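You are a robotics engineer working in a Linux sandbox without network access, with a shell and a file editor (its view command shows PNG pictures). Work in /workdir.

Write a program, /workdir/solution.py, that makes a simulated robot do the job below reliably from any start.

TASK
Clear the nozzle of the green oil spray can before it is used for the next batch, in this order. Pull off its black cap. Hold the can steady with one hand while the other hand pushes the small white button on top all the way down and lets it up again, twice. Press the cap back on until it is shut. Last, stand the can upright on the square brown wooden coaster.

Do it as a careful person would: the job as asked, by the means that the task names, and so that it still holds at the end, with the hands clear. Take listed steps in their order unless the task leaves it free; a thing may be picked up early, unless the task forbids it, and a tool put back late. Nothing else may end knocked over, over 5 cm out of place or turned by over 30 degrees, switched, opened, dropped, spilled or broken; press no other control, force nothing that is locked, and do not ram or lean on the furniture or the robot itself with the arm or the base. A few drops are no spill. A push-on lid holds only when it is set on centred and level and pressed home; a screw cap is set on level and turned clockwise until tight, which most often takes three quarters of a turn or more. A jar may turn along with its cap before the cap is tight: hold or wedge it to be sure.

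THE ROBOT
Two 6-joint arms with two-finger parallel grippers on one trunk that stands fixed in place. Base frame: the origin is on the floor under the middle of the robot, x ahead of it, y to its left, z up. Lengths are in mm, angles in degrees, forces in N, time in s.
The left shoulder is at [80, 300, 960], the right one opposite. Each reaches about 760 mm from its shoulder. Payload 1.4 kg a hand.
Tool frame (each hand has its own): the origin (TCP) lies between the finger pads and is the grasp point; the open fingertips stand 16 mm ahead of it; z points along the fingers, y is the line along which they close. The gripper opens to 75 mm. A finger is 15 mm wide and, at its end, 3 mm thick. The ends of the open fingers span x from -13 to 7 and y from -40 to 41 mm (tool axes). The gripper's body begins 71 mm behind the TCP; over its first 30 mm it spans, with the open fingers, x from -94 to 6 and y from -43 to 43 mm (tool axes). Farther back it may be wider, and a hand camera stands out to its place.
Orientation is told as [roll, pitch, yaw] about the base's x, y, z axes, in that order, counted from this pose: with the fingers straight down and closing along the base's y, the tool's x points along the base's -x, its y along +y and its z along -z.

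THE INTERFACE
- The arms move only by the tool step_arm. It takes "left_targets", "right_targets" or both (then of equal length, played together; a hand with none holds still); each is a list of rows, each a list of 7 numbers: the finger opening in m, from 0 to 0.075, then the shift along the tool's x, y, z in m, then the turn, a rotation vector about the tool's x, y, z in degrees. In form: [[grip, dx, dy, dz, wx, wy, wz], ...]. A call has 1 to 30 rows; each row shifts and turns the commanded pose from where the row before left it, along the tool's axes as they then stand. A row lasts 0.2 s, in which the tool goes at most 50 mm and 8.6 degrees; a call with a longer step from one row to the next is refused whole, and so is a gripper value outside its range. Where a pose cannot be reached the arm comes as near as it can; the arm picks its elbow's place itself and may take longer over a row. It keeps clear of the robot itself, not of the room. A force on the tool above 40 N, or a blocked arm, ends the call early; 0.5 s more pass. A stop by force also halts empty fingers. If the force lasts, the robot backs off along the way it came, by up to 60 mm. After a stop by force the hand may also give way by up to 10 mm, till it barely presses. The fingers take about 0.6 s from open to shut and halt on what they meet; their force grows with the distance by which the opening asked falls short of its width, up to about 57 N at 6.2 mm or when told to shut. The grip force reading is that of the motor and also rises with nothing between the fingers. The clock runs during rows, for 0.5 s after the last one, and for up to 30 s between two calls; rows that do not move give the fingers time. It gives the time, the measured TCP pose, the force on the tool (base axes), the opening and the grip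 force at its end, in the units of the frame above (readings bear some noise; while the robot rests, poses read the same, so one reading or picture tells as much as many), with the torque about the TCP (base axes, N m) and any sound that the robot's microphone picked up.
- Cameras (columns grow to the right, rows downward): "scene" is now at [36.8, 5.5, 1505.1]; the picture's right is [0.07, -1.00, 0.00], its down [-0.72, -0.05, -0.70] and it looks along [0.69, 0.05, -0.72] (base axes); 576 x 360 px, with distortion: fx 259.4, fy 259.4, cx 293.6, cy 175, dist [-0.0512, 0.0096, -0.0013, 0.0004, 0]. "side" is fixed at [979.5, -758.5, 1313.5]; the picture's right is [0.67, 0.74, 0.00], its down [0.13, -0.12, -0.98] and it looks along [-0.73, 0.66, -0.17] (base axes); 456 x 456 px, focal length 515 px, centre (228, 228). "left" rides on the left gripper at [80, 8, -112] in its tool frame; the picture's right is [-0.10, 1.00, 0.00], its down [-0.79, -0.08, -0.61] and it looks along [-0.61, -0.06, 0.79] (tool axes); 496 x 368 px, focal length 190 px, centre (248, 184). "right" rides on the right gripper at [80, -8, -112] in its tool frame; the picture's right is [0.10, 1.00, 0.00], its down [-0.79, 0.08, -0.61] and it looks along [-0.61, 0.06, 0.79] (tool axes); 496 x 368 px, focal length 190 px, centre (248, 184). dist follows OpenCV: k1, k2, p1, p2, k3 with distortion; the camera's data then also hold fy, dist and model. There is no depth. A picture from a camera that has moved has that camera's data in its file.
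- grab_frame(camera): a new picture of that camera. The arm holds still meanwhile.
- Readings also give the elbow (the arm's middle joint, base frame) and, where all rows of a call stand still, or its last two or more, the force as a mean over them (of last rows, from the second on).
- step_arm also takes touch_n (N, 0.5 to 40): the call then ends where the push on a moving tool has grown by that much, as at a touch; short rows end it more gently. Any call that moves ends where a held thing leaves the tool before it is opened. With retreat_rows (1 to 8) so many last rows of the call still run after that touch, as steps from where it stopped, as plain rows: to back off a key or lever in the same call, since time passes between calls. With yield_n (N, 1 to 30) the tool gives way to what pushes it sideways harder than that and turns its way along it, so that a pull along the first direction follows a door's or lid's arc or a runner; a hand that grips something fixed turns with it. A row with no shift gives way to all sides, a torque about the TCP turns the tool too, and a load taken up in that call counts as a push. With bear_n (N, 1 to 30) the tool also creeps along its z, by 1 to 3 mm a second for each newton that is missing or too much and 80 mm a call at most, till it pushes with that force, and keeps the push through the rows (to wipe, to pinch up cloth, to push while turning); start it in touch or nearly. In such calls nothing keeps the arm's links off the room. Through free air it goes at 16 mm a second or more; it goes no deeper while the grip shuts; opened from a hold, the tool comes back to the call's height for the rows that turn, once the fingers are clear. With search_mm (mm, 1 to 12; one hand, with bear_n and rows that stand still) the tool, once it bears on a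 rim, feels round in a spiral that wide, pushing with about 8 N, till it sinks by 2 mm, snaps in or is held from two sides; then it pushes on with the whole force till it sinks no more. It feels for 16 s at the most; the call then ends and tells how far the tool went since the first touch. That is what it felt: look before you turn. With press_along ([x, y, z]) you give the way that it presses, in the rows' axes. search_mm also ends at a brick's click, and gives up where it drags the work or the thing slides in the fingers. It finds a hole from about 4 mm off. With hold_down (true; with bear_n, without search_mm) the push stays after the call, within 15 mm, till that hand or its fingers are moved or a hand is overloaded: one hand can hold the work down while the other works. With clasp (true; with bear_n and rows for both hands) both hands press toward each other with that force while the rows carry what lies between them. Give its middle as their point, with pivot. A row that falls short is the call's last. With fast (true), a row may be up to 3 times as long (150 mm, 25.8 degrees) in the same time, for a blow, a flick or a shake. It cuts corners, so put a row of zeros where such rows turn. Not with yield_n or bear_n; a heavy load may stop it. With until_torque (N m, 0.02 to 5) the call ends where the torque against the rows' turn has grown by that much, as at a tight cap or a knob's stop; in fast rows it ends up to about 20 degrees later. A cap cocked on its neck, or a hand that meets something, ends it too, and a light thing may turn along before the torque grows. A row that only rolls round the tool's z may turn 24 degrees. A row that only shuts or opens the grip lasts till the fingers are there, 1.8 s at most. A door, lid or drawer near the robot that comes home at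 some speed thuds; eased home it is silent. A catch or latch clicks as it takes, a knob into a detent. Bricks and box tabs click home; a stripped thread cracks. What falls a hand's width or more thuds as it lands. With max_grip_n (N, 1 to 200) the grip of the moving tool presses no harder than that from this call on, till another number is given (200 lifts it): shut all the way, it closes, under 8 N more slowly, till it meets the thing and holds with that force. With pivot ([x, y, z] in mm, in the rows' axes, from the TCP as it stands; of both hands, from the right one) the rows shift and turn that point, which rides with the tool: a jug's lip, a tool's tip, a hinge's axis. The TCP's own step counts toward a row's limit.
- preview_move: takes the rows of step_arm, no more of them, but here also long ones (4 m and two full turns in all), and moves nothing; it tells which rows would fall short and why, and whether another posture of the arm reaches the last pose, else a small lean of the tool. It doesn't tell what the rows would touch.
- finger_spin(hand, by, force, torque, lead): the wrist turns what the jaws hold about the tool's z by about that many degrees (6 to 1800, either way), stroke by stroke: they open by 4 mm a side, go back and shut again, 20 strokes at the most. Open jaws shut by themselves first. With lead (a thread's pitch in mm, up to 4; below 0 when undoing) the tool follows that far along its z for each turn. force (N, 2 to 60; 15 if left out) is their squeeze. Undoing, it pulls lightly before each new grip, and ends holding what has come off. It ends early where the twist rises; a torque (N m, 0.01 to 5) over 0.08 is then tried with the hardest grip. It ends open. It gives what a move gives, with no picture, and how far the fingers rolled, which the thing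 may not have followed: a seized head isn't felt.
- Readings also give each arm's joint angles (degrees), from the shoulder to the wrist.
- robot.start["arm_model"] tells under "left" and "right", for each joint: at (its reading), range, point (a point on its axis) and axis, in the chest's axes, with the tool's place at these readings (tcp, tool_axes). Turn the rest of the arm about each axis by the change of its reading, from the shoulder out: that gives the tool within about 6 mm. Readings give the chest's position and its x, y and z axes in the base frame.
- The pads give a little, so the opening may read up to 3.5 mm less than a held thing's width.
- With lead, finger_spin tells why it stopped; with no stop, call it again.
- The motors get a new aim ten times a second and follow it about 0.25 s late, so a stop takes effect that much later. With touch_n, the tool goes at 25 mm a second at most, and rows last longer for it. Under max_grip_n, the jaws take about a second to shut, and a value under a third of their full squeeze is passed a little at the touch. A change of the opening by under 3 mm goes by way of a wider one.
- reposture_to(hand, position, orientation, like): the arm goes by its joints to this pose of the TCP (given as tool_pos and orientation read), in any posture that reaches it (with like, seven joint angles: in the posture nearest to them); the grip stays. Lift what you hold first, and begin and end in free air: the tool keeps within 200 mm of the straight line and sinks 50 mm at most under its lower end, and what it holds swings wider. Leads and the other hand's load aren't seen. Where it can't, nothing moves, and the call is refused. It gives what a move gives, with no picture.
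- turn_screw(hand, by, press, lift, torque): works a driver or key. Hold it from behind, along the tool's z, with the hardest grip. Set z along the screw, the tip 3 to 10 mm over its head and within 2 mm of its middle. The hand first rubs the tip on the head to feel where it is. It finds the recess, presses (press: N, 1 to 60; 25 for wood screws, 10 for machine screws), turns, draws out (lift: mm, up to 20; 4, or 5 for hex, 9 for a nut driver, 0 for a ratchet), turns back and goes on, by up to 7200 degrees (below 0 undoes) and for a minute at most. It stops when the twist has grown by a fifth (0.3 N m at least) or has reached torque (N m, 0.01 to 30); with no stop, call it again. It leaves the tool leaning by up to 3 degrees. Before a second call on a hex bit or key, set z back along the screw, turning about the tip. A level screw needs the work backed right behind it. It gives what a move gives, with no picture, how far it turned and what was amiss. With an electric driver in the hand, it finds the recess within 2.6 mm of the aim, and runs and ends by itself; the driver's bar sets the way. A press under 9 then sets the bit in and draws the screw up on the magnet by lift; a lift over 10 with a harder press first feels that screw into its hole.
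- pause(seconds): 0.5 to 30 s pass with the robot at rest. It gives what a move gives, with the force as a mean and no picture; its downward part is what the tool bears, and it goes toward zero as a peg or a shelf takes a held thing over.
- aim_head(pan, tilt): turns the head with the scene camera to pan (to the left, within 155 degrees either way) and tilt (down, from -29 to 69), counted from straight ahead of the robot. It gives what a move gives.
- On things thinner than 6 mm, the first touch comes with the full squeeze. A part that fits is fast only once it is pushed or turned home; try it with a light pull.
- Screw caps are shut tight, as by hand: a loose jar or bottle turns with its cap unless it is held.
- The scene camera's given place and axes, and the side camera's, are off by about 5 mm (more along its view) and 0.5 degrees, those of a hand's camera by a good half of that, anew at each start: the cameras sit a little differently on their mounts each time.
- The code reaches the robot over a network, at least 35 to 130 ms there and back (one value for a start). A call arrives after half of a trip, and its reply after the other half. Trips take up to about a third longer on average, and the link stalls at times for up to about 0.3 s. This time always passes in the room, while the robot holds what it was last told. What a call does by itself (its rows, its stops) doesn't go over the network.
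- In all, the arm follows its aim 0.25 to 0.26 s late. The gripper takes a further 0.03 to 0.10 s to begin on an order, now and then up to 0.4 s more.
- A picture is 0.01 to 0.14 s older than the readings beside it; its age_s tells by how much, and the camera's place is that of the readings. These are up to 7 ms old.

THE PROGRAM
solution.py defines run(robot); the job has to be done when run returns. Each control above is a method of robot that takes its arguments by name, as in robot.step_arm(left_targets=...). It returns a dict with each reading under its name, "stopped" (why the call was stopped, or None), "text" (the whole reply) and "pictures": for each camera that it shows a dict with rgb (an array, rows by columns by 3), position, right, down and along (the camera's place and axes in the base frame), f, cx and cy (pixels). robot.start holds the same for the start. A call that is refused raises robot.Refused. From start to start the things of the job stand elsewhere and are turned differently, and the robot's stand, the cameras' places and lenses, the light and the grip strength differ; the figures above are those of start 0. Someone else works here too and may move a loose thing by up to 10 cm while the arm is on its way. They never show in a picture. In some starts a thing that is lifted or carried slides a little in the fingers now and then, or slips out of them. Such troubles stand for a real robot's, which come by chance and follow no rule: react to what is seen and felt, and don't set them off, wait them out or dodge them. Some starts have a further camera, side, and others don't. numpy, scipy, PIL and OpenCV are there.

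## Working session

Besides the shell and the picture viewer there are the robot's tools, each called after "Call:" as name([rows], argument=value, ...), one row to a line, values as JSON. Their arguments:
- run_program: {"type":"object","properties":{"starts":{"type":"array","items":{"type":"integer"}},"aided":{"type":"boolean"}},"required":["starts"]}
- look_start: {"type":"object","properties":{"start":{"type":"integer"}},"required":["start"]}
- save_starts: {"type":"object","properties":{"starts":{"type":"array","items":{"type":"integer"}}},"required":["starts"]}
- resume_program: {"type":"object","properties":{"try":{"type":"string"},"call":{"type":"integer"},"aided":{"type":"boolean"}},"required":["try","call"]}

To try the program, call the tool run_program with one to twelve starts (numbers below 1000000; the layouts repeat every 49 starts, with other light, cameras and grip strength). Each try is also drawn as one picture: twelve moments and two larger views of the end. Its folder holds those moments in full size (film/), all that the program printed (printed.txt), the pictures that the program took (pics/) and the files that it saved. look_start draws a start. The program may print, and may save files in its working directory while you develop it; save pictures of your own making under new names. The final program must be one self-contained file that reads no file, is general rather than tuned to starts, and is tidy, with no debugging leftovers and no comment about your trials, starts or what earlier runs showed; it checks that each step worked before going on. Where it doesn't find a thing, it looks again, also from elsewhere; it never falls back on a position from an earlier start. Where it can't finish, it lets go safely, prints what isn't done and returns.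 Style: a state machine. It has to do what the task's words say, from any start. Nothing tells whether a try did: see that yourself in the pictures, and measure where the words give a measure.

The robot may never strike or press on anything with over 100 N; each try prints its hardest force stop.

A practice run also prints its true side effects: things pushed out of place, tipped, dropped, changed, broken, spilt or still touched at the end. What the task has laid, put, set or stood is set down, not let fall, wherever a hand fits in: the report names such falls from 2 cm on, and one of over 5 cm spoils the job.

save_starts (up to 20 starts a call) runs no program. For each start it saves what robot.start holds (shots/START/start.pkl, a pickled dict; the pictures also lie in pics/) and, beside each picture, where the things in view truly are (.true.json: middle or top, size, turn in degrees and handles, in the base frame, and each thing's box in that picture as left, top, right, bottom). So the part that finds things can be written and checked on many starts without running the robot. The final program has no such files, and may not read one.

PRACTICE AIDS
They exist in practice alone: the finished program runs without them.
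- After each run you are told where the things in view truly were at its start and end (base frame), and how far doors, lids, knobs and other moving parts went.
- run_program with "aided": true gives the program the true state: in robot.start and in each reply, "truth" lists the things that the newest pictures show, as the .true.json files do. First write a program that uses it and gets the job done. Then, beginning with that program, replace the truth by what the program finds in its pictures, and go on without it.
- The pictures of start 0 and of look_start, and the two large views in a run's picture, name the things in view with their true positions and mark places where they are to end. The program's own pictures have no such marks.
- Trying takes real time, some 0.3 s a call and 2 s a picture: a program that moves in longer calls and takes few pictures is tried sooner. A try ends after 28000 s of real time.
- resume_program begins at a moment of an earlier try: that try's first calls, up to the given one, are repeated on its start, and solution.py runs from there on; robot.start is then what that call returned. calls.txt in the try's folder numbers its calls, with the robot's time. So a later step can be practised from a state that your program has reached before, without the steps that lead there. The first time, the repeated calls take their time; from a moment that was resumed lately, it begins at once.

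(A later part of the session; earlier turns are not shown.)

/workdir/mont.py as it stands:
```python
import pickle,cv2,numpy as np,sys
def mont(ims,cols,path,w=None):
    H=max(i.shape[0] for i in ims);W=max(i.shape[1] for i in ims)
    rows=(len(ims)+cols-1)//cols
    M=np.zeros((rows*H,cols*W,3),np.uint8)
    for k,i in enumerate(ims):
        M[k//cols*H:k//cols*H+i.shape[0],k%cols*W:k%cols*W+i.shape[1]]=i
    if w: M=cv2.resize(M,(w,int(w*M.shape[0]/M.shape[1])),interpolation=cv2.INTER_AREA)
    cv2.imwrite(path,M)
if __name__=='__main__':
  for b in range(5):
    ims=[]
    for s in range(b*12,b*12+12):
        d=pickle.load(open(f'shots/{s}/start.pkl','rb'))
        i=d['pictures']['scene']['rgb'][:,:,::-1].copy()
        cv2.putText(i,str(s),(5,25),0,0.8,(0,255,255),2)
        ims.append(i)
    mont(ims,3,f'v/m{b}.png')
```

View /workdir/v/m1.png

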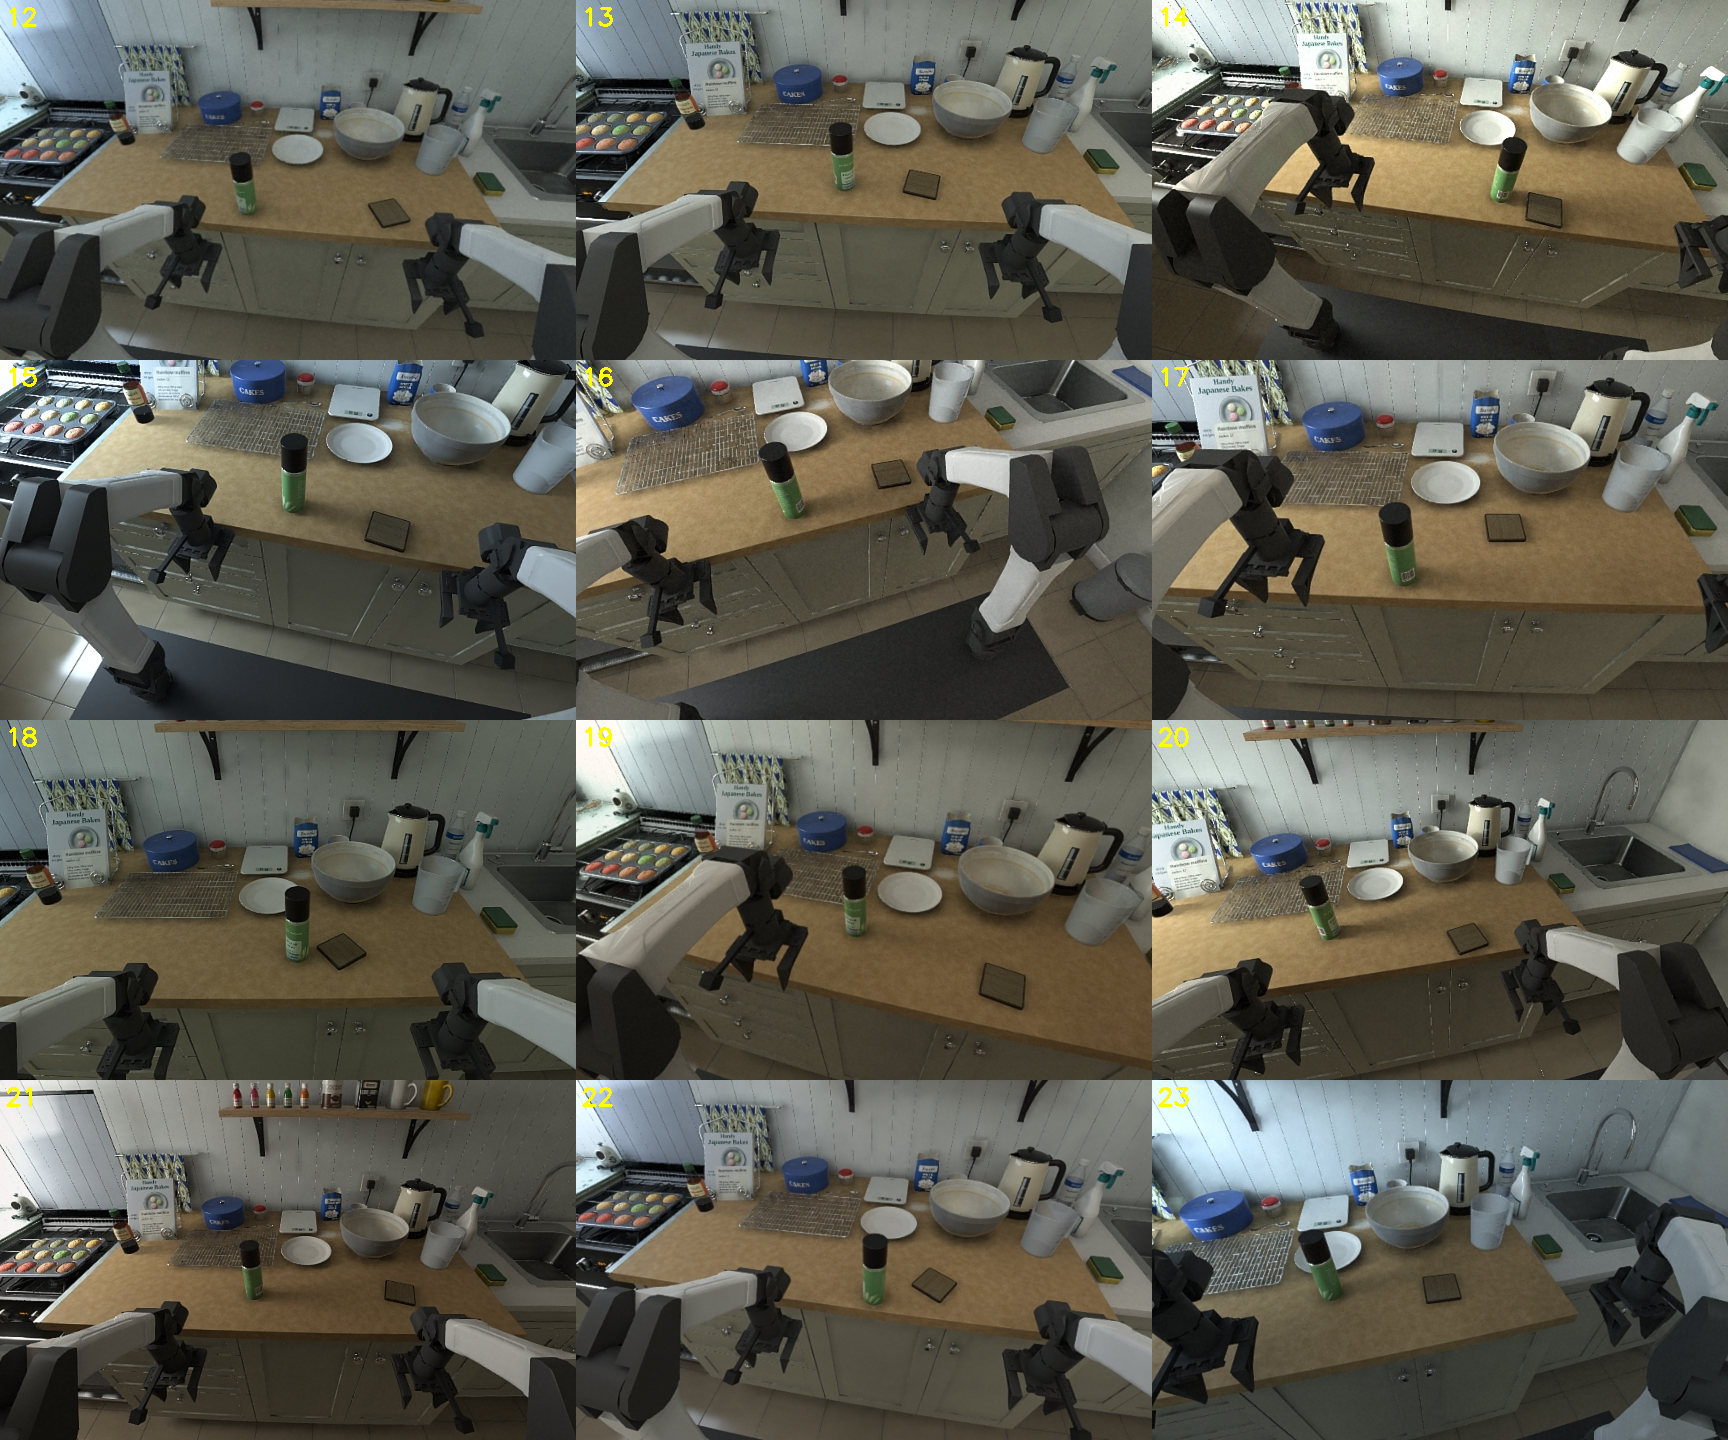

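```bash
cd /workdir; cat > kin.py <<'E'
import numpy as np
from scipy.spatial.transform import Rotation as Rot
from scipy.optimize import least_squares
R0=np.diag([-1.,1,-1])
def rot_of(rpy): return Rot.from_euler('xyz',rpy,degrees=True).as_matrix()@R0
def rpy_of(R): return Rot.from_matrix(R@R0).as_euler('xyz',degrees=True)
def side_R(az,pitch):
    a,p=np.radians([az,pitch])
    z=np.array([np.cos(a)*np.cos(p),np.sin(a)*np.cos(p),-np.sin(p)]);y=np.array([-np.sin(a),np.cos(a),0])
    return np.c_[np.cross(y,z),y,z]
class Arm:
    def __init__(s,m,chest):
        s.at=np.array(m['at']);s.rng=np.array(m['range']);s.pt=np.array(m['point'])+chest;s.ax=np.array(m['axis'])
        s.tcp=np.array(m['tcp'])+chest;s.R=np.array(m['tool_axes']).T
        s.idx=[0,1,3,4,5,6]
    def fk(s,q):
        R=np.eye(3);t=np.zeros(3)
        for i in s.idx:
            a=s.ax[i]/np.linalg.norm(s.ax[i])
            Ri=Rot.from_rotvec(a*np.radians(q[i]-s.at[i])).as_matrix()
            t=t+R@(s.pt[i]-Ri@s.pt[i]);R=R@Ri
        return R@s.tcp+t,R@s.R
    def ik(s,p,R,q0=None):
        q=np.array([0,30,0,80,0,90,0.]) if q0 is None else np.array(q0,float)
        def f(x):
            q[s.idx]=x;pp,RR=s.fk(q)
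            return np.r_[pp-p,200*Rot.from_matrix(RR@R.T).as_rotvec()]
        r=least_squares(f,np.clip(q[s.idx],s.rng[s.idx,0]+.1,s.rng[s.idx,1]-.1),bounds=(s.rng[s.idx,0],s.rng[s.idx,1]))
        q[s.idx]=r.x
        return q,np.linalg.norm(r.fun)
if __name__=='__main__':
    import pickle
    np.set_printoptions(precision=0,suppress=True,linewidth=150)
    d=pickle.load(open('shots/0/start.pkl','rb'))
    A=Arm(d['arm_model']['left'],np.array(d['chest position']))
    print(rot_of(d['left_orientation']).round(3)*1000,A.R*1000)
    for z in (980,1020,1110,1170):
      for pitch in (0,10,20,30,45,60):
        ok=[r for r in range(250,800,10) if A.ik(np.array([60+r,300,z]),side_R(0,pitch))[1]<1]
        print(z,pitch,(ok[0],ok[-1]) if ok else None, A.ik(np.array([60+530,300,z]),side_R(0,pitch))[0])
E
python3 kin.py
python3 -c "
import cv2
i=cv2.imread('/workdir/shots/0/pics/000_side.png');j=cv2.imread('/workdir/shots/2/pics/000_side.png');k=cv2.imread('/workdir/shots/4/pics/000_side.png')
import numpy as np
cv2.imwrite('/workdir/v/a.png',cv2.resize(np.hstack([j,k]),None,fx=2,fy=2,interpolation=cv2.INTER_CUBIC))"
```

```text
[[-1000.    -2.     3.]
 [   -2.  1000.     7.]
 [   -3.     7. -1000.]] [[-1000.    -1.     4.]
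 [   -1.  1000.     6.]
 [   -4.     6. -1000.]]
980 0 (320, 770) [ -0.  21.   0. 129. -60.  90.   0.]
980 10 (250, 750) [ -0.  17.   0. 123. -40.  90.  -0.]
980 20 (250, 720) [ -0.  16.   0. 114. -20.  90.  -0.]
980 30 (250, 690) [ -0.  18.   0. 102.  -0.  90.  -0.]
980 45 (250, 620) [-0. 27.  0. 80. 28. 90. -0.]
980 60 (250, 550) [-0. 44.  0. 46. 60. 90. -0.]
1020 0 (250, 760) [ -0.  15.   0. 126. -51.  90.   0.]
1020 10 (250, 740) [ -0.  12.   0. 118. -30.  90.  -0.]
1020 20 (250, 710) [ -0.  13.   0. 108. -11.  90.  -0.]
1020 30 (250, 670) [-0. 16.  0. 95.  8. 90. -0.]
1020 45 (250, 600) [-0. 27.  0. 71. 37. 90. -0.]
1020 60 (250, 530) [-0. 56.  0. 14. 80. 90. -0.]
1110 0 (250, 740) [ -0.   6.   0. 114. -30.  90.   0.]
1110 10 (250, 710) [ -0.   7.   0. 103. -10.  90.  -0.]
1110 20 (250, 670) [-0. 10.  0. 90.  9. 90. -0.]
1110 30 (250, 620) [-0. 17.  0. 74. 29. 90. -0.]
1110 45 (250, 530) [-0. 39.  0. 30. 66. 90. -0.]
1110 60 (250, 450) [-0. 47.  0. 14. 81. 90. -0.]
1170 0 (250, 710) [ -0.   4.   0. 102. -16.  90.   0.]
1170 10 (250, 670) [-0.  7.  0. 90.  4. 90. -0.]
1170 20 (250, 620) [-0. 13.  0. 73. 24. 90. -0.]
1170 30 (250, 570) [-0. 24.  0. 50. 46. 90. -0.]
1170 45 (250, 470) [-0. 42.  0. 14. 74. 90. -0.]
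1170 60 None [-0. 42.  0. 14. 80. 90. -0.]
```

View /workdir/v/a.png

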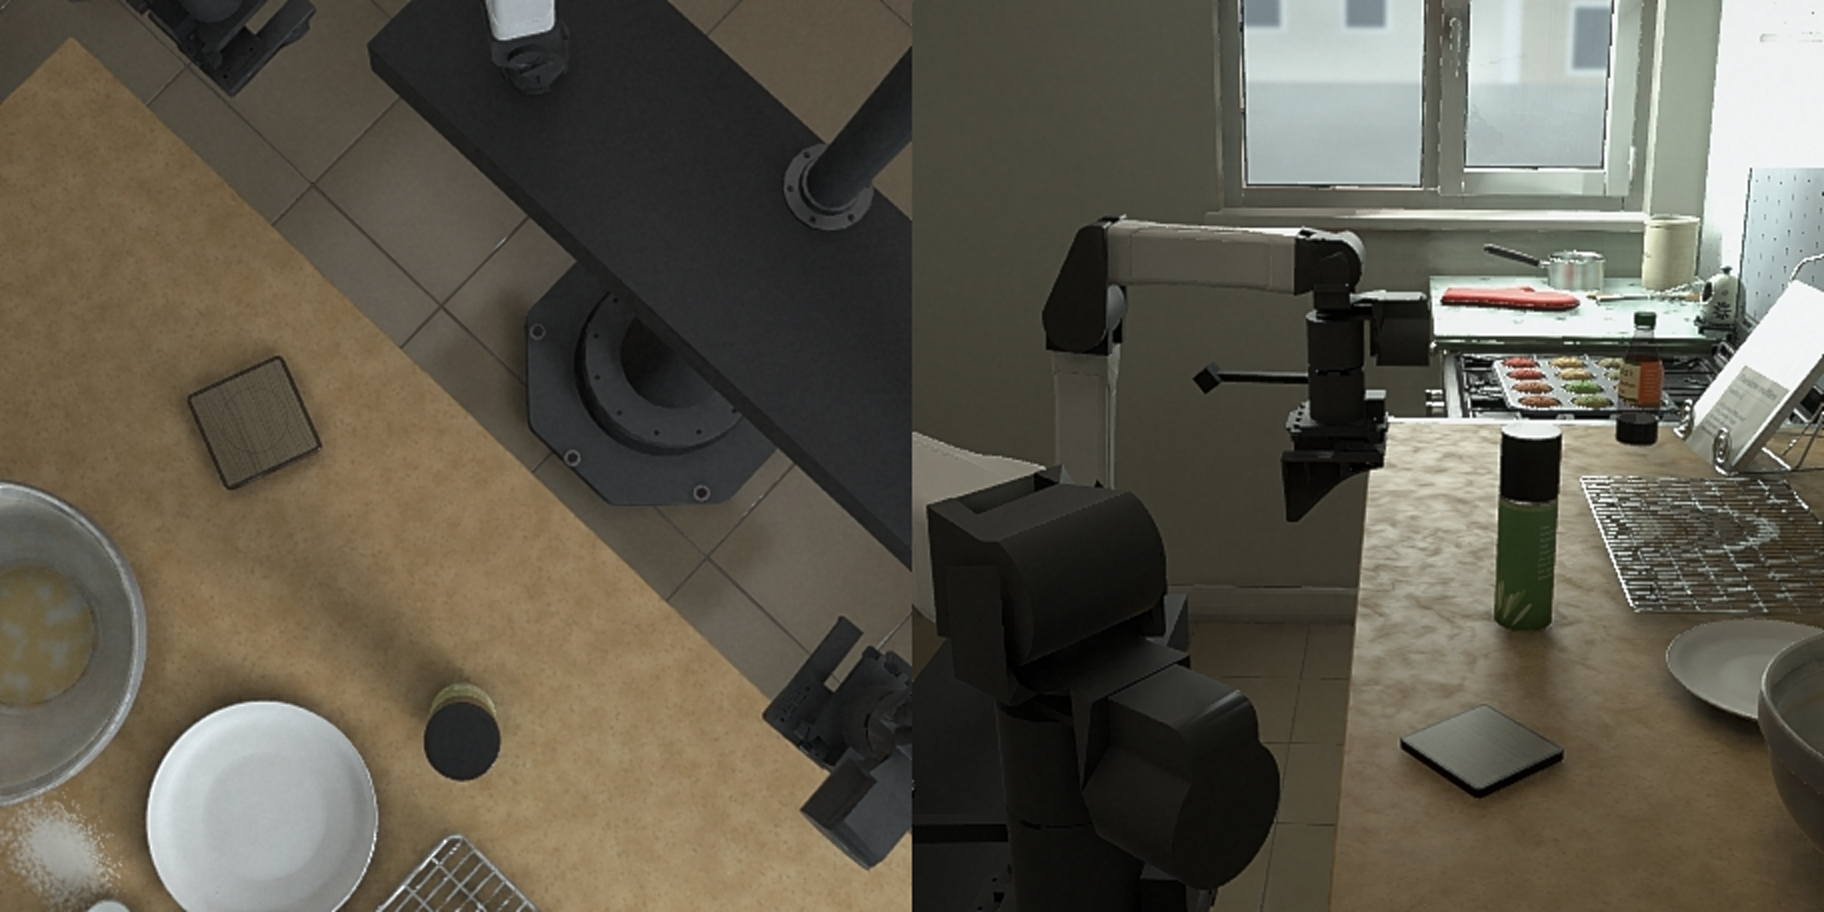

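```bash
cd /workdir; mkdir -p dev; cat > dev/lib0.py <<'E'
import numpy as np, cv2, pickle
from scipy.spatial.transform import Rotation as Rot
np.set_printoptions(precision=1,suppress=True,linewidth=170)
R0=np.diag([-1.,1,-1])
def rot_of(rpy): return Rot.from_euler('xyz',rpy,degrees=True).as_matrix()@R0
def rpy_of(R): return Rot.from_matrix(R@R0).as_euler('xyz',degrees=True)
def side_R(az,pitch):
    a,p=np.radians([az,pitch])
    z=np.array([np.cos(a)*np.cos(p),np.sin(a)*np.cos(p),-np.sin(p)]);y=np.array([-np.sin(a),np.cos(a),0])
    return np.c_[np.cross(y,z),y,z]
def angles(R):
    z=R[:,2];return np.degrees([np.arctan2(z[1],z[0]),-np.arcsin(z[2]),np.arcsin(R[2,1])])
class B:
    def __init__(s,robot):
        s.r=robot;s.last=robot.start;s.log=[]
        s.cmd={h:s.pose(h) for h in('left','right')}
        s.grip={h:s.last[h+'_gripper_width']/1000 for h in('left','right')}
        s.grip={h:min(g,0.075) for h,g in s.grip.items()}
        s.truth={};s.take(robot.start,'start')
    def pose(s,h): return np.array(s.last[h+'_tool_pos'],float),rot_of(s.last[h+'_orientation'])
    def take(s,r,tag):
        if 'left_tool_pos' in r: s.last=r
        for t in r.get('truth',[]) or []: s.truth[t['name']]=t
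        s.log.append((tag,r));return r
    def rows(s,h,p,R,grip=None,step=25,ang=6,n=None):
        p0,Ra=s.cmd[h];rv=Rot.from_matrix(Ra.T@R).as_rotvec()
        if grip is not None: s.grip[h]=grip
        n=n or max(1,int(np.ceil(max(np.linalg.norm(p-p0)/step,np.degrees(np.linalg.norm(rv))/ang))))
        out=[]
        for i in range(n):
            Ri=Ra@Rot.from_rotvec(rv*i/n).as_matrix()
            out.append([s.grip[h]]+list(Ri.T@(p-p0)/n/1000)+list(np.degrees(rv)/n))
        s.cmd[h]=(np.array(p,float),R);return out
    def go(s,h,p=None,R=None,grip=None,step=25,ang=6,n=None,tag='',**kw):
        p=s.cmd[h][0] if p is None else np.array(p,float);R=s.cmd[h][1] if R is None else R
        rows=s.rows(h,p,R,grip,step,ang,n)
        for i in range(0,len(rows),30):
            r=s.take(s.r.step_arm(**{h+'_targets':rows[i:i+30]},**kw),tag)
            if r['stopped']: break
        s.show(h,tag);return r
    def show(s,h,tag):
        r=s.last;p,R=s.pose(h)
        print(f"{r['t']:.1f} {tag} {h} p",p,'err',p-s.cmd[h][0],'ang',angles(R),'aerr',angles(R)-angles(s.cmd[h][1]),'F',r[h+'_force'],'w',r[h+'_gripper_width'],r[h+'_finger_force'],r['stopped'],list(r.get('pictures',{})))
    def snap(s,*cams,tag=''):
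        out=[]
        for c in cams:
            r=s.r.grab_frame(camera=c);s.take(r,tag+':'+c);out.append(r['pictures'][c])
        return out
    def tr(s):
        for n,t in s.truth.items(): print('   ',n,{k:v for k,v in t.items() if k not in('name','box')})
    def save(s): pickle.dump(s.log,open('log.pkl','wb'))
E
cat > dev/e1.py <<'E'
def run(robot):
    b=B(robot)
    try:
        b.tr()
        can=np.array(b.truth['oil spray can']['centre'])
        for k in range(2):
            r=b.go('right',tag='zero',n=2)
        print(r['text'])
        print(list(r))
        azr=np.degrees(np.arctan2(can[1]+300,can[0]-60))+15
        azl=np.degrees(np.arctan2(can[1]-300,can[0]-60))-15
        RR=side_R(azr,12);RL=side_R(azl,22)
        u=lambda a:np.array([np.cos(np.radians(a)),np.sin(np.radians(a)),0])
        g=np.r_[can[:2],1035]
        b.go('right',b.cmd['right'][0]+[0,0,80],tag='up')
        b.go('right',g-u(azr)*110+[0,0,60],RR,tag='pre')
        b.go('right',g-u(azr)*70,RR,tag='pre2')
        r=robot.grab_frame(camera='right');print(list(r));print(r['text'])
        b.snap('right','scene','side',tag='pre2')
        for k in range(2):
            b.go('right',b.cmd['right'][0]+(g-u(azr)*70-b.pose('right')[0]),tag='fix')
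        b.go('right',b.cmd['right'][0]+u(azr)*70,tag='in',step=10)
        b.snap('right','scene','side',tag='in')
        b.go('right',grip=0,tag='grip')
        b.snap('right','scene','side',tag='grip');b.tr()
        c=np.r_[can[:2],1108]
        b.go('left',b.cmd['left'][0]+[0,0,80],tag='up')
        b.go('left',c-u(azl)*70,RL,tag='pre')
        for k in range(2):
            b.go('left',b.cmd['left'][0]+(c-u(azl)*70-b.pose('left')[0]),tag='fix')
        b.snap('left','scene','side',tag='pre')
        b.go('left',b.cmd['left'][0]+u(azl)*70,tag='in',step=10)
        b.snap('left','scene','side',tag='in')
        b.go('left',grip=0,tag='grip')
        b.snap('left','side',tag='grip');b.tr()
        for k in range(8):
            b.go('left',b.cmd['left'][0]+[0,0,8],tag='pull',step=4);b.show('right','')
            print([l for l in b.last['text'].split('\n') if 'sound' in l or 'hear' in l])
        b.snap('left','right','scene','side',tag='pulled');b.tr()
        b.go('left',b.cmd['left'][0]+[0,0,20]-u(azl)*70,tag='away')
        b.snap('left','right','scene','side',tag='away');b.tr()
    finally: b.save()
E
cat dev/lib0.py dev/e1.py > solution.py
```

```text
(no output)
```

Call:
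run_program(starts=[0], aided=true)

```text
start 0: the program ran to its end; ended at 34 s after 50 calls; force stops 1, the hardest at 40 N; side effects: oil spray/cap tipped; oil spray is still touched; oil spray/cap is still touched; picture: runs/004_start0/film.png
truly, at the start (base frame, mm): oil spray can middle [565.0, -15.0, 1016.0], turned -90.0 degrees; wooden coaster middle [510.0, -204.0, 944.0], turned -46.0 degrees; spray can cap middle [565.0, -15.0, 1104.0], turned -90.0 degrees
truly, at the end (base frame, mm): oil spray can middle [568.0, -19.0, 1016.0], turned -92.0 degrees; spray button middle [568.0, -18.0, 1101.0], slid to -0.0 (shut 0.0, open 3.0); wooden coaster middle [510.0, -204.0, 944.0], turned -46.0 degrees; spray can cap middle [595.0, -30.0, 1108.0], turned -91.0 degrees; side plate middle [750.0, -75.0, 950.0], turned -90.0 degrees; cooling rack middle [770.0, 250.0, 949.0], turned -90.0 degrees; kitchen scale tare button middle [909.0, -98.0, 959.0], slid to -0.0 (shut 0.0, open 2.0); stoneware mixing bowl middle [785.0, -335.0, 1002.0], turned -90.0 degrees; kitchen scale middle [995.0, -43.0, 949.0], turned -90.0 degrees
truly, parts that move: kitchen scale tare button slides from 0 (shut) to 2 (open) mm: -0 at the start, -0 to -0 on the way, -0 at the end; spray button slides from 0 (shut) to 3 (open) mm: -0 at the start, -0 to -0 on the way, -0 at the end
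5.0], 'yaw': -90.0, 'tilt': 0, 'foot_top_z': [940.0, 1065.0]}
    cooling rack {'centre': [770.0, 250.0, 949.0], 'size': [403.0, 263.0, 19.0], 'yaw': -90.0, 'tilt': 0, 'foot_top_z': [939.0, 958.0]}
    teaspoon {'centre': [950.0, 145.0, 947.0], 'size': [140.0, 29.0, 14.0], 'yaw': -90.0, 'tilt': 0, 'foot_top_z': [940.0, 954.0], 'handles': [[950.0, 164.0, 947.0]]}
    kitchen scale {'centre': [995.0, -43.0, 949.0], 'size': [170.0, 220.0, 18.0], 'yaw': -90.0, 'tilt': 0, 'foot_top_z': [940.0, 958.0]}
    kitchen scale tare button {'centre': [909.0, -98.0, 959.0], 'handles': [[909.0, -98.0, 961.0]], 'moves': 'slides', 'axis': [0.0, 0.0, -1.0], 'now': -0.0, 'shut_open': [0.0, 2.0]}
    spray button {'centre': [568.0, -19.0, 1101.0], 'handles': [[568.0, -19.0, 1107.0]], 'moves': 'slides', 'axis': [0.0, -0.01, -1.0], 'now': -0.0, 'shut_open': [0.0, 3.0]}
34.1 away left p [ 518.7   31.2 1187.7] err [  0.5  -3.  -82.2] ang [-47.   22.1  -0.2] aerr [-0.1  0.1 -0.2] F [9.0, -2.5, 6.1] w 0.0 40.1 None []
    oil spray can {'centre': [568.0, -19.0, 1016.0], 'size': [56.0, 56.0, 152.0], 'yaw': -92.0, 'tilt': 1, 'foot_top_z': [940.0, 1093.0]}
    wooden coaster {'centre': [510.0, -204.0, 944.0], 'size': [94.0, 94.0, 9.0], 'yaw': -46.0, 'tilt': 0, 'foot_top_z': [940.0, 949.0]}
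    spray can cap {'centre': [595.0, -30.0, 1108.0], 'size': [58.0, 57.0, 62.0], 'yaw': -91.0, 'tilt': 39, 'foot_top_z': [1059.0, 1158.0]}
    side plate {'centre': [750.0, -75.0, 950.0], 'size': [200.0, 197.0, 20.0], 'yaw': -90.0, 'tilt': 0, 'foot_top_z': [940.0, 960.0]}
    stoneware mixing bowl {'centre': [785.0, -335.0, 1002.0], 'size': [260.0, 256.0, 125.0], 'yaw': -90.0, 'tilt': 0, 'foot_top_z': [940.0, 1065.0]}
    cooling rack {'centre': [770.0, 250.0, 949.0], 'size': [403.0, 263.0, 19.0], 'yaw': -90.0, 'tilt': 0, 'foot_top_z': [939.0, 958.0]}
    teaspoon {'centre': [950.0, 145.0, 947.0], 'size': [140.0, 29.0, 14.0], 'yaw': -90.0, 'tilt': 0, 'foot_top_z': [940.0, 954.0], 'handles': [[950.0, 164.0, 947.0]]}
    kitchen scale {'centre': [995.0, -43.0, 949.0], 'size': [170.0, 220.0, 18.0], 'yaw': -90.0, 'tilt': 0, 'foot_top_z': [940.0, 958.0]}
    kitchen scale tare button {'centre': [909.0, -98.0, 959.0], 'handles': [[909.0, -98.0, 961.0]], 'moves': 'slides', 'axis': [0.0, 0.0, -1.0], 'now': -0.0, 'shut_open': [0.0, 2.0]}
    spray button {'centre': [568.0, -18.0, 1101.0], 'handles': [[568.0, -18.0, 1107.0]], 'moves': 'slides', 'axis': [0.0, -0.01, -1.0], 'now': -0.0, 'shut_open': [0.0, 3.0]}
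```

```bash
cd /workdir; ls runs/004_start0 runs/004_start0/*/; grep -v "^    [a-z]* [a-z]* *[a-z]* *[a-z]* *{" runs/004_start0/printed.txt | cut -c1-260; grep -E "spray" runs/004_start0/printed.txt | cut -c1-200; head -20 runs/004_start0/calls.txt | cut -c1-200
```

```text
runs/004_start0:
calls.txt
film
film.png
log.pkl
pics
printed.txt
solution.py

runs/004_start0/film/:
00_0s.png
01_7s.png
02_8s.png
03_12s.png
04_14s.png
05_20s.png
06_21s.png
07_23s.png
08_29s.png
09_33s.png
10_34s.png
11_34s.png

runs/004_start0/pics/:
000_left.json
000_left.png
000_right.json
000_right.png
000_scene.json
000_scene.png
000_side.json
000_side.png
007_right.json
007_right.png
008_right.json
008_right.png
009_scene.json
009_scene.png
010_side.json
010_side.png
014_right.json
014_right.png
015_scene.json
015_scene.png
016_side.json
016_side.png
018_right.json
018_right.png
019_scene.json
019_scene.png
020_side.json
020_side.png
026_left.json
026_left.png
027_scene.json
027_scene.png
028_side.json
028_side.png
030_left.json
030_left.png
031_scene.json
031_scene.png
032_side.json
032_side.png
034_left.json
034_left.png
035_side.json
035_side.png
045_left.json
045_left.png
046_right.json
046_right.png
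047_scene.json
047_scene.png
048_side.json
048_side.png
050_left.json
050_left.png
051_right.json
051_right.png
052_scene.json
052_scene.png
053_side.json
053_side.png
1.0 zero right p [ 237.7 -461.  1034.2] err [0.  0.1 0. ] ang [13.6 89.6  0.1] aerr [0. 0. 0.] F [-0.4, -0.6, -0.5] w 75.1 0.0 None []
2.0 zero right p [ 237.7 -461.  1034.2] err [0.  0.1 0. ] ang [13.6 89.6  0.1] aerr [0. 0. 0.] F [0.2, 0.4, 0.0] w 75.1 0.1 None []
t: 2.0
left_tool_pos: [305.9, 302.7, 1033.5]
left_orientation: [0.4, -0.2, 0.1]
left_force: [0.4, 0.8, -0.3]
left_mean force: [0.04, 0.03, -0.28]
left_wrist_torque: [-0.03, -0.02, -0.01]
left_gripper_width: 75.1
left_finger_force: 0.0
left_joint angles: [-0.3, 4.7, 0.0, 87.4, 87.6, 90.4, -0.2]
left_elbow: [102.0, 300.0, 1223.0]
right_tool_pos: [237.7, -461.0, 1034.2]
right_orientation: [0.1, -0.4, -0.4]
right_force: [0.2, 0.4, 0.0]
right_mean force: [0.1, 0.21, -0.37]
right_wrist_torque: [0.01, 0.01, -0.01]
right_gripper_width: 75.1
right_finger_force: 0.1
right_joint angles: [-36.2, 1.4, 0.0, 90.7, 87.7, 89.7, -35.9]
right_elbow: [81.0, -315.1, 1224.1]
right joints allow a turn about the tool's z of: [150.0, -60.0]
chest position: [0.0, -0.1, 959.9]
chest axes: [[1.0, 0.0, 0.0], [0.0, 1.0, 0.0], [0.0, 0.0, 1.0]]
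head pan, tilt: [3.8, 46.0]
['stopped', 'text', 't', 'left_tool_pos', 'left_orientation', 'left_force', 'left_mean force', 'left_wrist_torque', 'left_gripper_width', 'left_finger_force', 'left_joint angles', 'left_elbow', 'right_tool_pos', 'right_orientation', 'right_force', 'right_mean 
2.8 up right p [ 237.7 -461.  1034.2] err [  0.    0.1 -80. ] ang [13.6 89.6  0.1] aerr [0. 0. 0.] F [0.5, 0.4, 0.2] w 75.1 0.0 None []
7.0 pre right p [ 484.3  -95.8 1013.4] err [ -2.2  -3.8 -81.6] ang [44.  12.3 -0.2] aerr [-0.5  0.3 -0.2] F [-4.1, -0.9, 2.2] w 75.1 0.2 None []
8.1 pre2 right p [ 504.3  -85.9 1020.2] err [-10.7 -21.9 -14.8] ang [43.   8.4 -1.8] aerr [-1.5 -3.6 -1.8] F [-0.6, 0.1, -0.2] w 75.1 0.0 stopped in row 3 (right hand): the force on the tool passed its limit at 40 N (the readings are from after the stop); the 
['stopped', 'text', 'taken', 'truth', 'pictures']
taken
9.5 fix right p [ 511.3  -65.2 1036.1] err [-14.4 -23.1 -13.7] ang [43.2  8.3 -2. ] aerr [-1.3 -3.7 -2. ] F [-4.4, -2.8, -1.1] w 75.1 0.0 None []
10.2 fix right p [ 514.7  -63.9 1035. ] err [-14.8 -23.  -13.7] ang [43.3  8.4 -1.9] aerr [-1.2 -3.6 -1.9] F [-3.8, -1.9, -0.7] w 75.1 0.1 None []
12.2 in right p [ 565.3  -16.4 1040.5] err [-14.1 -24.5  -8.2] ang [43.3  8.3 -2. ] aerr [-1.2 -3.7 -2. ] F [-4.1, -2.6, -0.9] w 75.1 0.0 None []
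14.0 grip right p [ 565.8  -16.6 1040.4] err [-13.6 -24.7  -8.3] ang [43.2  8.4 -2. ] aerr [-1.3 -3.6 -2. ] F [-4.4, -2.9, -0.1] w 55.1 57.3 None []
15.1 up left p [ 305.7  302.7 1033.6] err [ -0.2   0.2 -79.9] ang [63.5 89.6  0.4] aerr [0. 0. 0.] F [-1.9, 0.4, -1.4] w 75.1 0.2 None []
18.4 pre left p [ 515.5   41.6 1033.3] err [ -1.7   5.4 -74.7] ang [-46.3  21.7   0.2] aerr [ 0.7 -0.3  0.2] F [-0.5, -0.4, 2.7] w 75.1 0.0 None []
19.6 fix left p [ 518.    32.7 1104.8] err [ -0.9   2.  -77.9] ang [-46.8  21.2   0.5] aerr [ 0.1 -0.8  0.5] F [-5.9, 4.0, -3.1] w 75.1 0.0 None []
20.4 fix left p [ 518.    34.3 1108.5] err [ -0.2   0.1 -77.4] ang [-46.7  21.3   0.4] aerr [ 0.2 -0.7  0.4] F [-4.2, 2.4, -2.3] w 75.1 0.0 None []
22.7 in left p [ 548.    -2.3 1109. ] err [-17.9  14.7 -76.9] ang [-49.   24.8  -1.3] aerr [-2.1  2.8 -1.3] F [-13.1, 11.4, -1.1] w 75.1 0.1 None []
24.3 grip left p [ 558.8  -11.1 1119. ] err [ -7.1   5.9 -66.9] ang [-47.3  21.4   0. ] aerr [-0.3 -0.6  0. ] F [-7.7, 5.0, -1.2] w 0.0 40.1 None []
25.5 pull left p [ 559.1  -11.4 1120.1] err [ -6.8   5.6 -73.8] ang [-47.4  22.   -0.2] aerr [-0.5 -0.  -0.2] F [-6.9, 4.1, -1.3] w 0.0 40.1 None []
25.5  right p [ 575.   -29.4 1040.3] err [ -4.4 -37.5  -8.4] ang [39.5  8.4 -1.8] aerr [-5.  -3.6 -1.8] F [-2.4, -2.9, -0.4] w 55.1 56.6 None []
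[]
26.6 pull left p [ 563.4  -13.9 1129. ] err [ -2.5   3.1 -72.9] ang [-47.3  21.2   0.1] aerr [-0.3 -0.8  0.1] F [-6.6, 4.3, -3.2] w 0.0 40.5 None []
26.6  right p [ 574.   -28.2 1040.5] err [ -5.4 -36.3  -8.2] ang [40.1  8.4 -1.9] aerr [-4.4 -3.6 -1.9] F [-3.3, -3.3, -0.1] w 55.1 57.0 None []
[]
27.6 pull left p [ 564.2  -14.7 1136.7] err [ -1.7   2.3 -73.2] ang [-47.3  20.9   0.2] aerr [-0.3 -1.1  0.2] F [-7.2, 4.2, -3.7] w 0.0 39.9 None []
27.6  right p [ 570.8  -22.7 1040.1] err [ -8.6 -30.8  -8.6] ang [41.2  8.4 -1.8] aerr [-3.3 -3.6 -1.8] F [-2.0, -2.3, -0.8] w 55.1 56.8 None []
[]
28.6 pull left p [ 564.3  -14.6 1145.4] err [ -1.6   2.4 -72.5] ang [-47.1  20.9   0.3] aerr [-0.2 -1.1  0.3] F [-6.4, 3.6, -3.7] w 0.0 40.5 None []
28.6  right p [ 570.5  -22.3 1040.1] err [ -8.9 -30.4  -8.6] ang [41.3  8.4 -1.8] aerr [-3.2 -3.6 -1.8] F [-3.2, -1.8, -0.1] w 55.1 56.7 None []
[]
29.6 pull left p [ 564.1  -15.5 1152.6] err [ -1.8   1.5 -73.3] ang [-47.1  20.9   0.4] aerr [-0.2 -1.1  0.4] F [-6.6, 3.9, -5.2] w 0.0 40.1 None []
29.6  right p [ 570.5  -22.2 1040.1] err [ -8.9 -30.3  -8.6] ang [41.3  8.4 -1.8] aerr [-3.2 -3.6 -1.8] F [-3.3, -2.3, -0.1] w 55.1 57.0 None []
[]
30.6 pull left p [ 564.   -15.2 1161. ] err [ -1.9   1.8 -72.9] ang [-47.2  20.9   0.3] aerr [-0.3 -1.1  0.3] F [-6.1, 3.1, -5.2] w 0.0 40.0 None []
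30.6  right p [ 570.5  -22.2 1040.4] err [ -8.9 -30.3  -8.3] ang [41.3  8.4 -1.8] aerr [-3.2 -3.6 -1.8] F [-2.8, -2.1, 0.0] w 55.1 56.5 None []
[]
31.6 pull left p [ 563.9  -14.9 1167.8] err [ -2.    2.1 -74.1] ang [-47.1  20.9   0.4] aerr [-0.2 -1.1  0.4] F [-10.7, 5.7, -8.4] w 0.0 40.2 None []
31.6  right p [ 570.5  -22.1 1040.4] err [ -8.9 -30.2  -8.3] ang [41.4  8.4 -1.8] aerr [-3.1 -3.6 -1.8] F [-1.8, -2.6, -0.5] w 55.1 57.1 None []
[]
32.5 pull left p [ 563.4  -14.6 1176.1] err [ -2.5   2.4 -73.8] ang [-47.1  20.9   0.4] aerr [-0.2 -1.1  0.4] F [-11.0, 6.3, -8.5] w 0.0 40.4 None []
32.5  right p [ 570.4  -22.  1040.4] err [ -9.  -30.1  -8.3] ang [41.4  8.4 -1.8] aerr [-3.1 -3.6 -1.8] F [-2.4, -2.1, -0.4] w 55.1 56.9 None []
[]
34.1 away left p [ 518.7   31.2 1187.7] err [  0.5  -3.  -82.2] ang [-47.   22.1  -0.2] aerr [-0.1  0.1 -0.2] F [9.0, -2.5, 6.1] w 0.0 40.1 None []
    oil spray can {'centre': [565.0, -15.0, 1016.0], 'size': [56.0, 56.0, 152.0], 'yaw': -90.0, 'tilt': 0, 'foot_top_z': [940.0, 1092.0]}
    spray can cap {'centre': [565.0, -15.0, 1104.0], 'size': [58.0, 57.0, 62.0], 'yaw': -90.0, 'tilt': 0, 'foot_top_z': [1073.0, 1135.0]}
    oil spray can {'centre': [564.0, -13.0, 1016.0], 'size': [56.0, 56.0, 152.0], 'yaw': -90.0, 'tilt': 1, 'foot_top_z': [940.0, 1093.0]}
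    spray can cap {'centre': [563.0, -12.0, 1105.0], 'size': [58.0, 57.0, 62.0], 'yaw': -90.0, 'tilt': 1, 'foot_top_z': [1073.0, 1137.0]}
    oil spray can {'centre': [574.0, -27.0, 1016.0], 'size': [56.0, 56.0, 152.0], 'yaw': -94.0, 'tilt': 1, 'foot_top_z': [940.0, 1093.0]}
    spray can cap {'centre': [596.0, -31.0, 1106.0], 'size': [58.0, 57.0, 62.0], 'yaw': -81.0, 'tilt': 26, 'foot_top_z': [1062.0, 1150.0]}
    oil spray can {'centre': [569.0, -19.0, 1016.0], 'size': [56.0, 56.0, 152.0], 'yaw': -92.0, 'tilt': 1, 'foot_top_z': [940.0, 1093.0]}
    spray can cap {'centre': [595.0, -30.0, 1108.0], 'size': [58.0, 57.0, 62.0], 'yaw': -91.0, 'tilt': 39, 'foot_top_z': [1059.0, 1158.0]}
    spray button {'centre': [568.0, -19.0, 1101.0], 'handles': [[568.0, -19.0, 1107.0]], 'moves': 'slides', 'axis': [0.0, -0.01, -1.0], 'now': -0.0, 'shut_open': [0.0, 3.0]}
    oil spray can {'centre': [568.0, -19.0, 1016.0], 'size': [56.0, 56.0, 152.0], 'yaw': -92.0, 'tilt': 1, 'foot_top_z': [940.0, 1093.0]}
    spray can cap {'centre': [595.0, -30.0, 1108.0], 'size': [58.0, 57.0, 62.0], 'yaw': -91.0, 'tilt': 39, 'foot_top_z': [1059.0, 1158.0]}
    spray button {'centre': [568.0, -18.0, 1101.0], 'handles': [[568.0, -18.0, 1107.0]], 'moves': 'slides', 'axis': [0.0, -0.01, -1.0], 'now': -0.0, 'shut_open': [0.0, 3.0]}
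1 1.0 s step_arm
2 2.0 s step_arm
3 2.8 s step_arm
4 7.0 s step_arm
5 8.1 s step_arm
6 8.2 s grab_frame
7 8.3 s grab_frame
8 8.4 s grab_frame
9 8.5 s grab_frame
10 9.5 s step_arm
11 10.2 s step_arm
12 12.2 s step_arm
13 12.3 s grab_frame
14 12.4 s grab_frame
15 12.5 s grab_frame
16 14.0 s step_arm
17 14.1 s grab_frame
18 14.2 s grab_frame
19 14.3 s grab_frame
20 15.1 s step_arm
```

View /workdir/runs/004_start0/film.png

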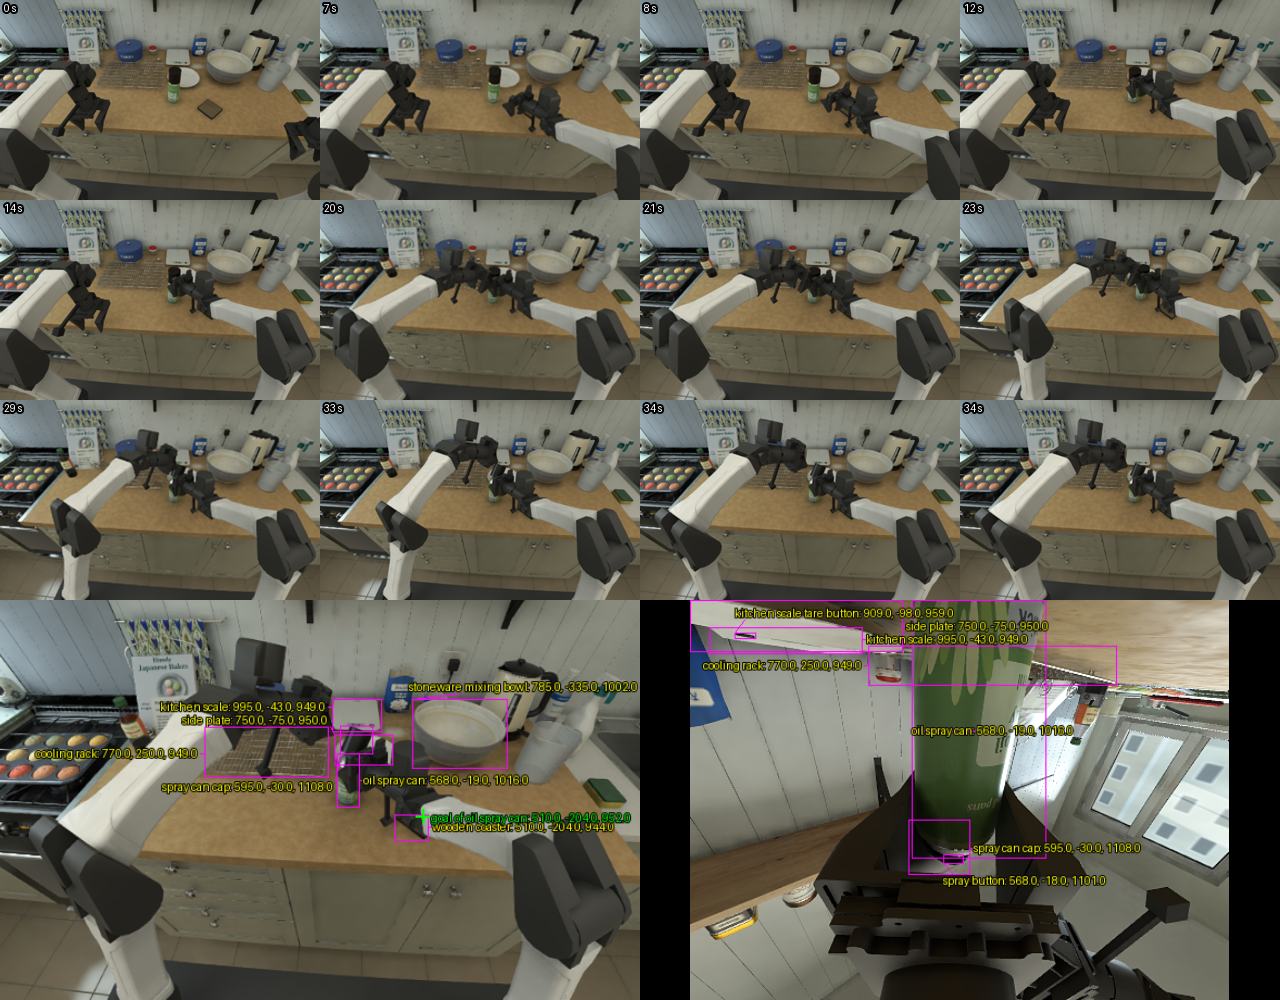

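```bash
cd /workdir; cat > show.py <<'E'
import sys,cv2,glob
from mont import mont
# usage: show.py run cols scale ids...
run=glob.glob(f'runs/{sys.argv[1]}*')[0];cols=int(sys.argv[2]);sc=float(sys.argv[3]);ims=[]
for k in sys.argv[4:]:
    for f in sorted(glob.glob(f'{run}/pics/{k}*.png')):
        i=cv2.imread(f)
        if 'left' in f or 'right' in f: i=cv2.rotate(i,cv2.ROTATE_180)
        i=cv2.resize(i,None,fx=sc,fy=sc,interpolation=cv2.INTER_CUBIC if sc>1 else cv2.INTER_AREA)
        cv2.putText(i,f.split('/')[-1][:-4],(5,20),0,0.6,(0,255,255),2);ims.append(i)
mont(ims,cols,'v/a.png')
E
python3 show.py 004 4 1 008 014 018 020 026 028 030 032 034 035 050 053
```

```text
(no output)
```

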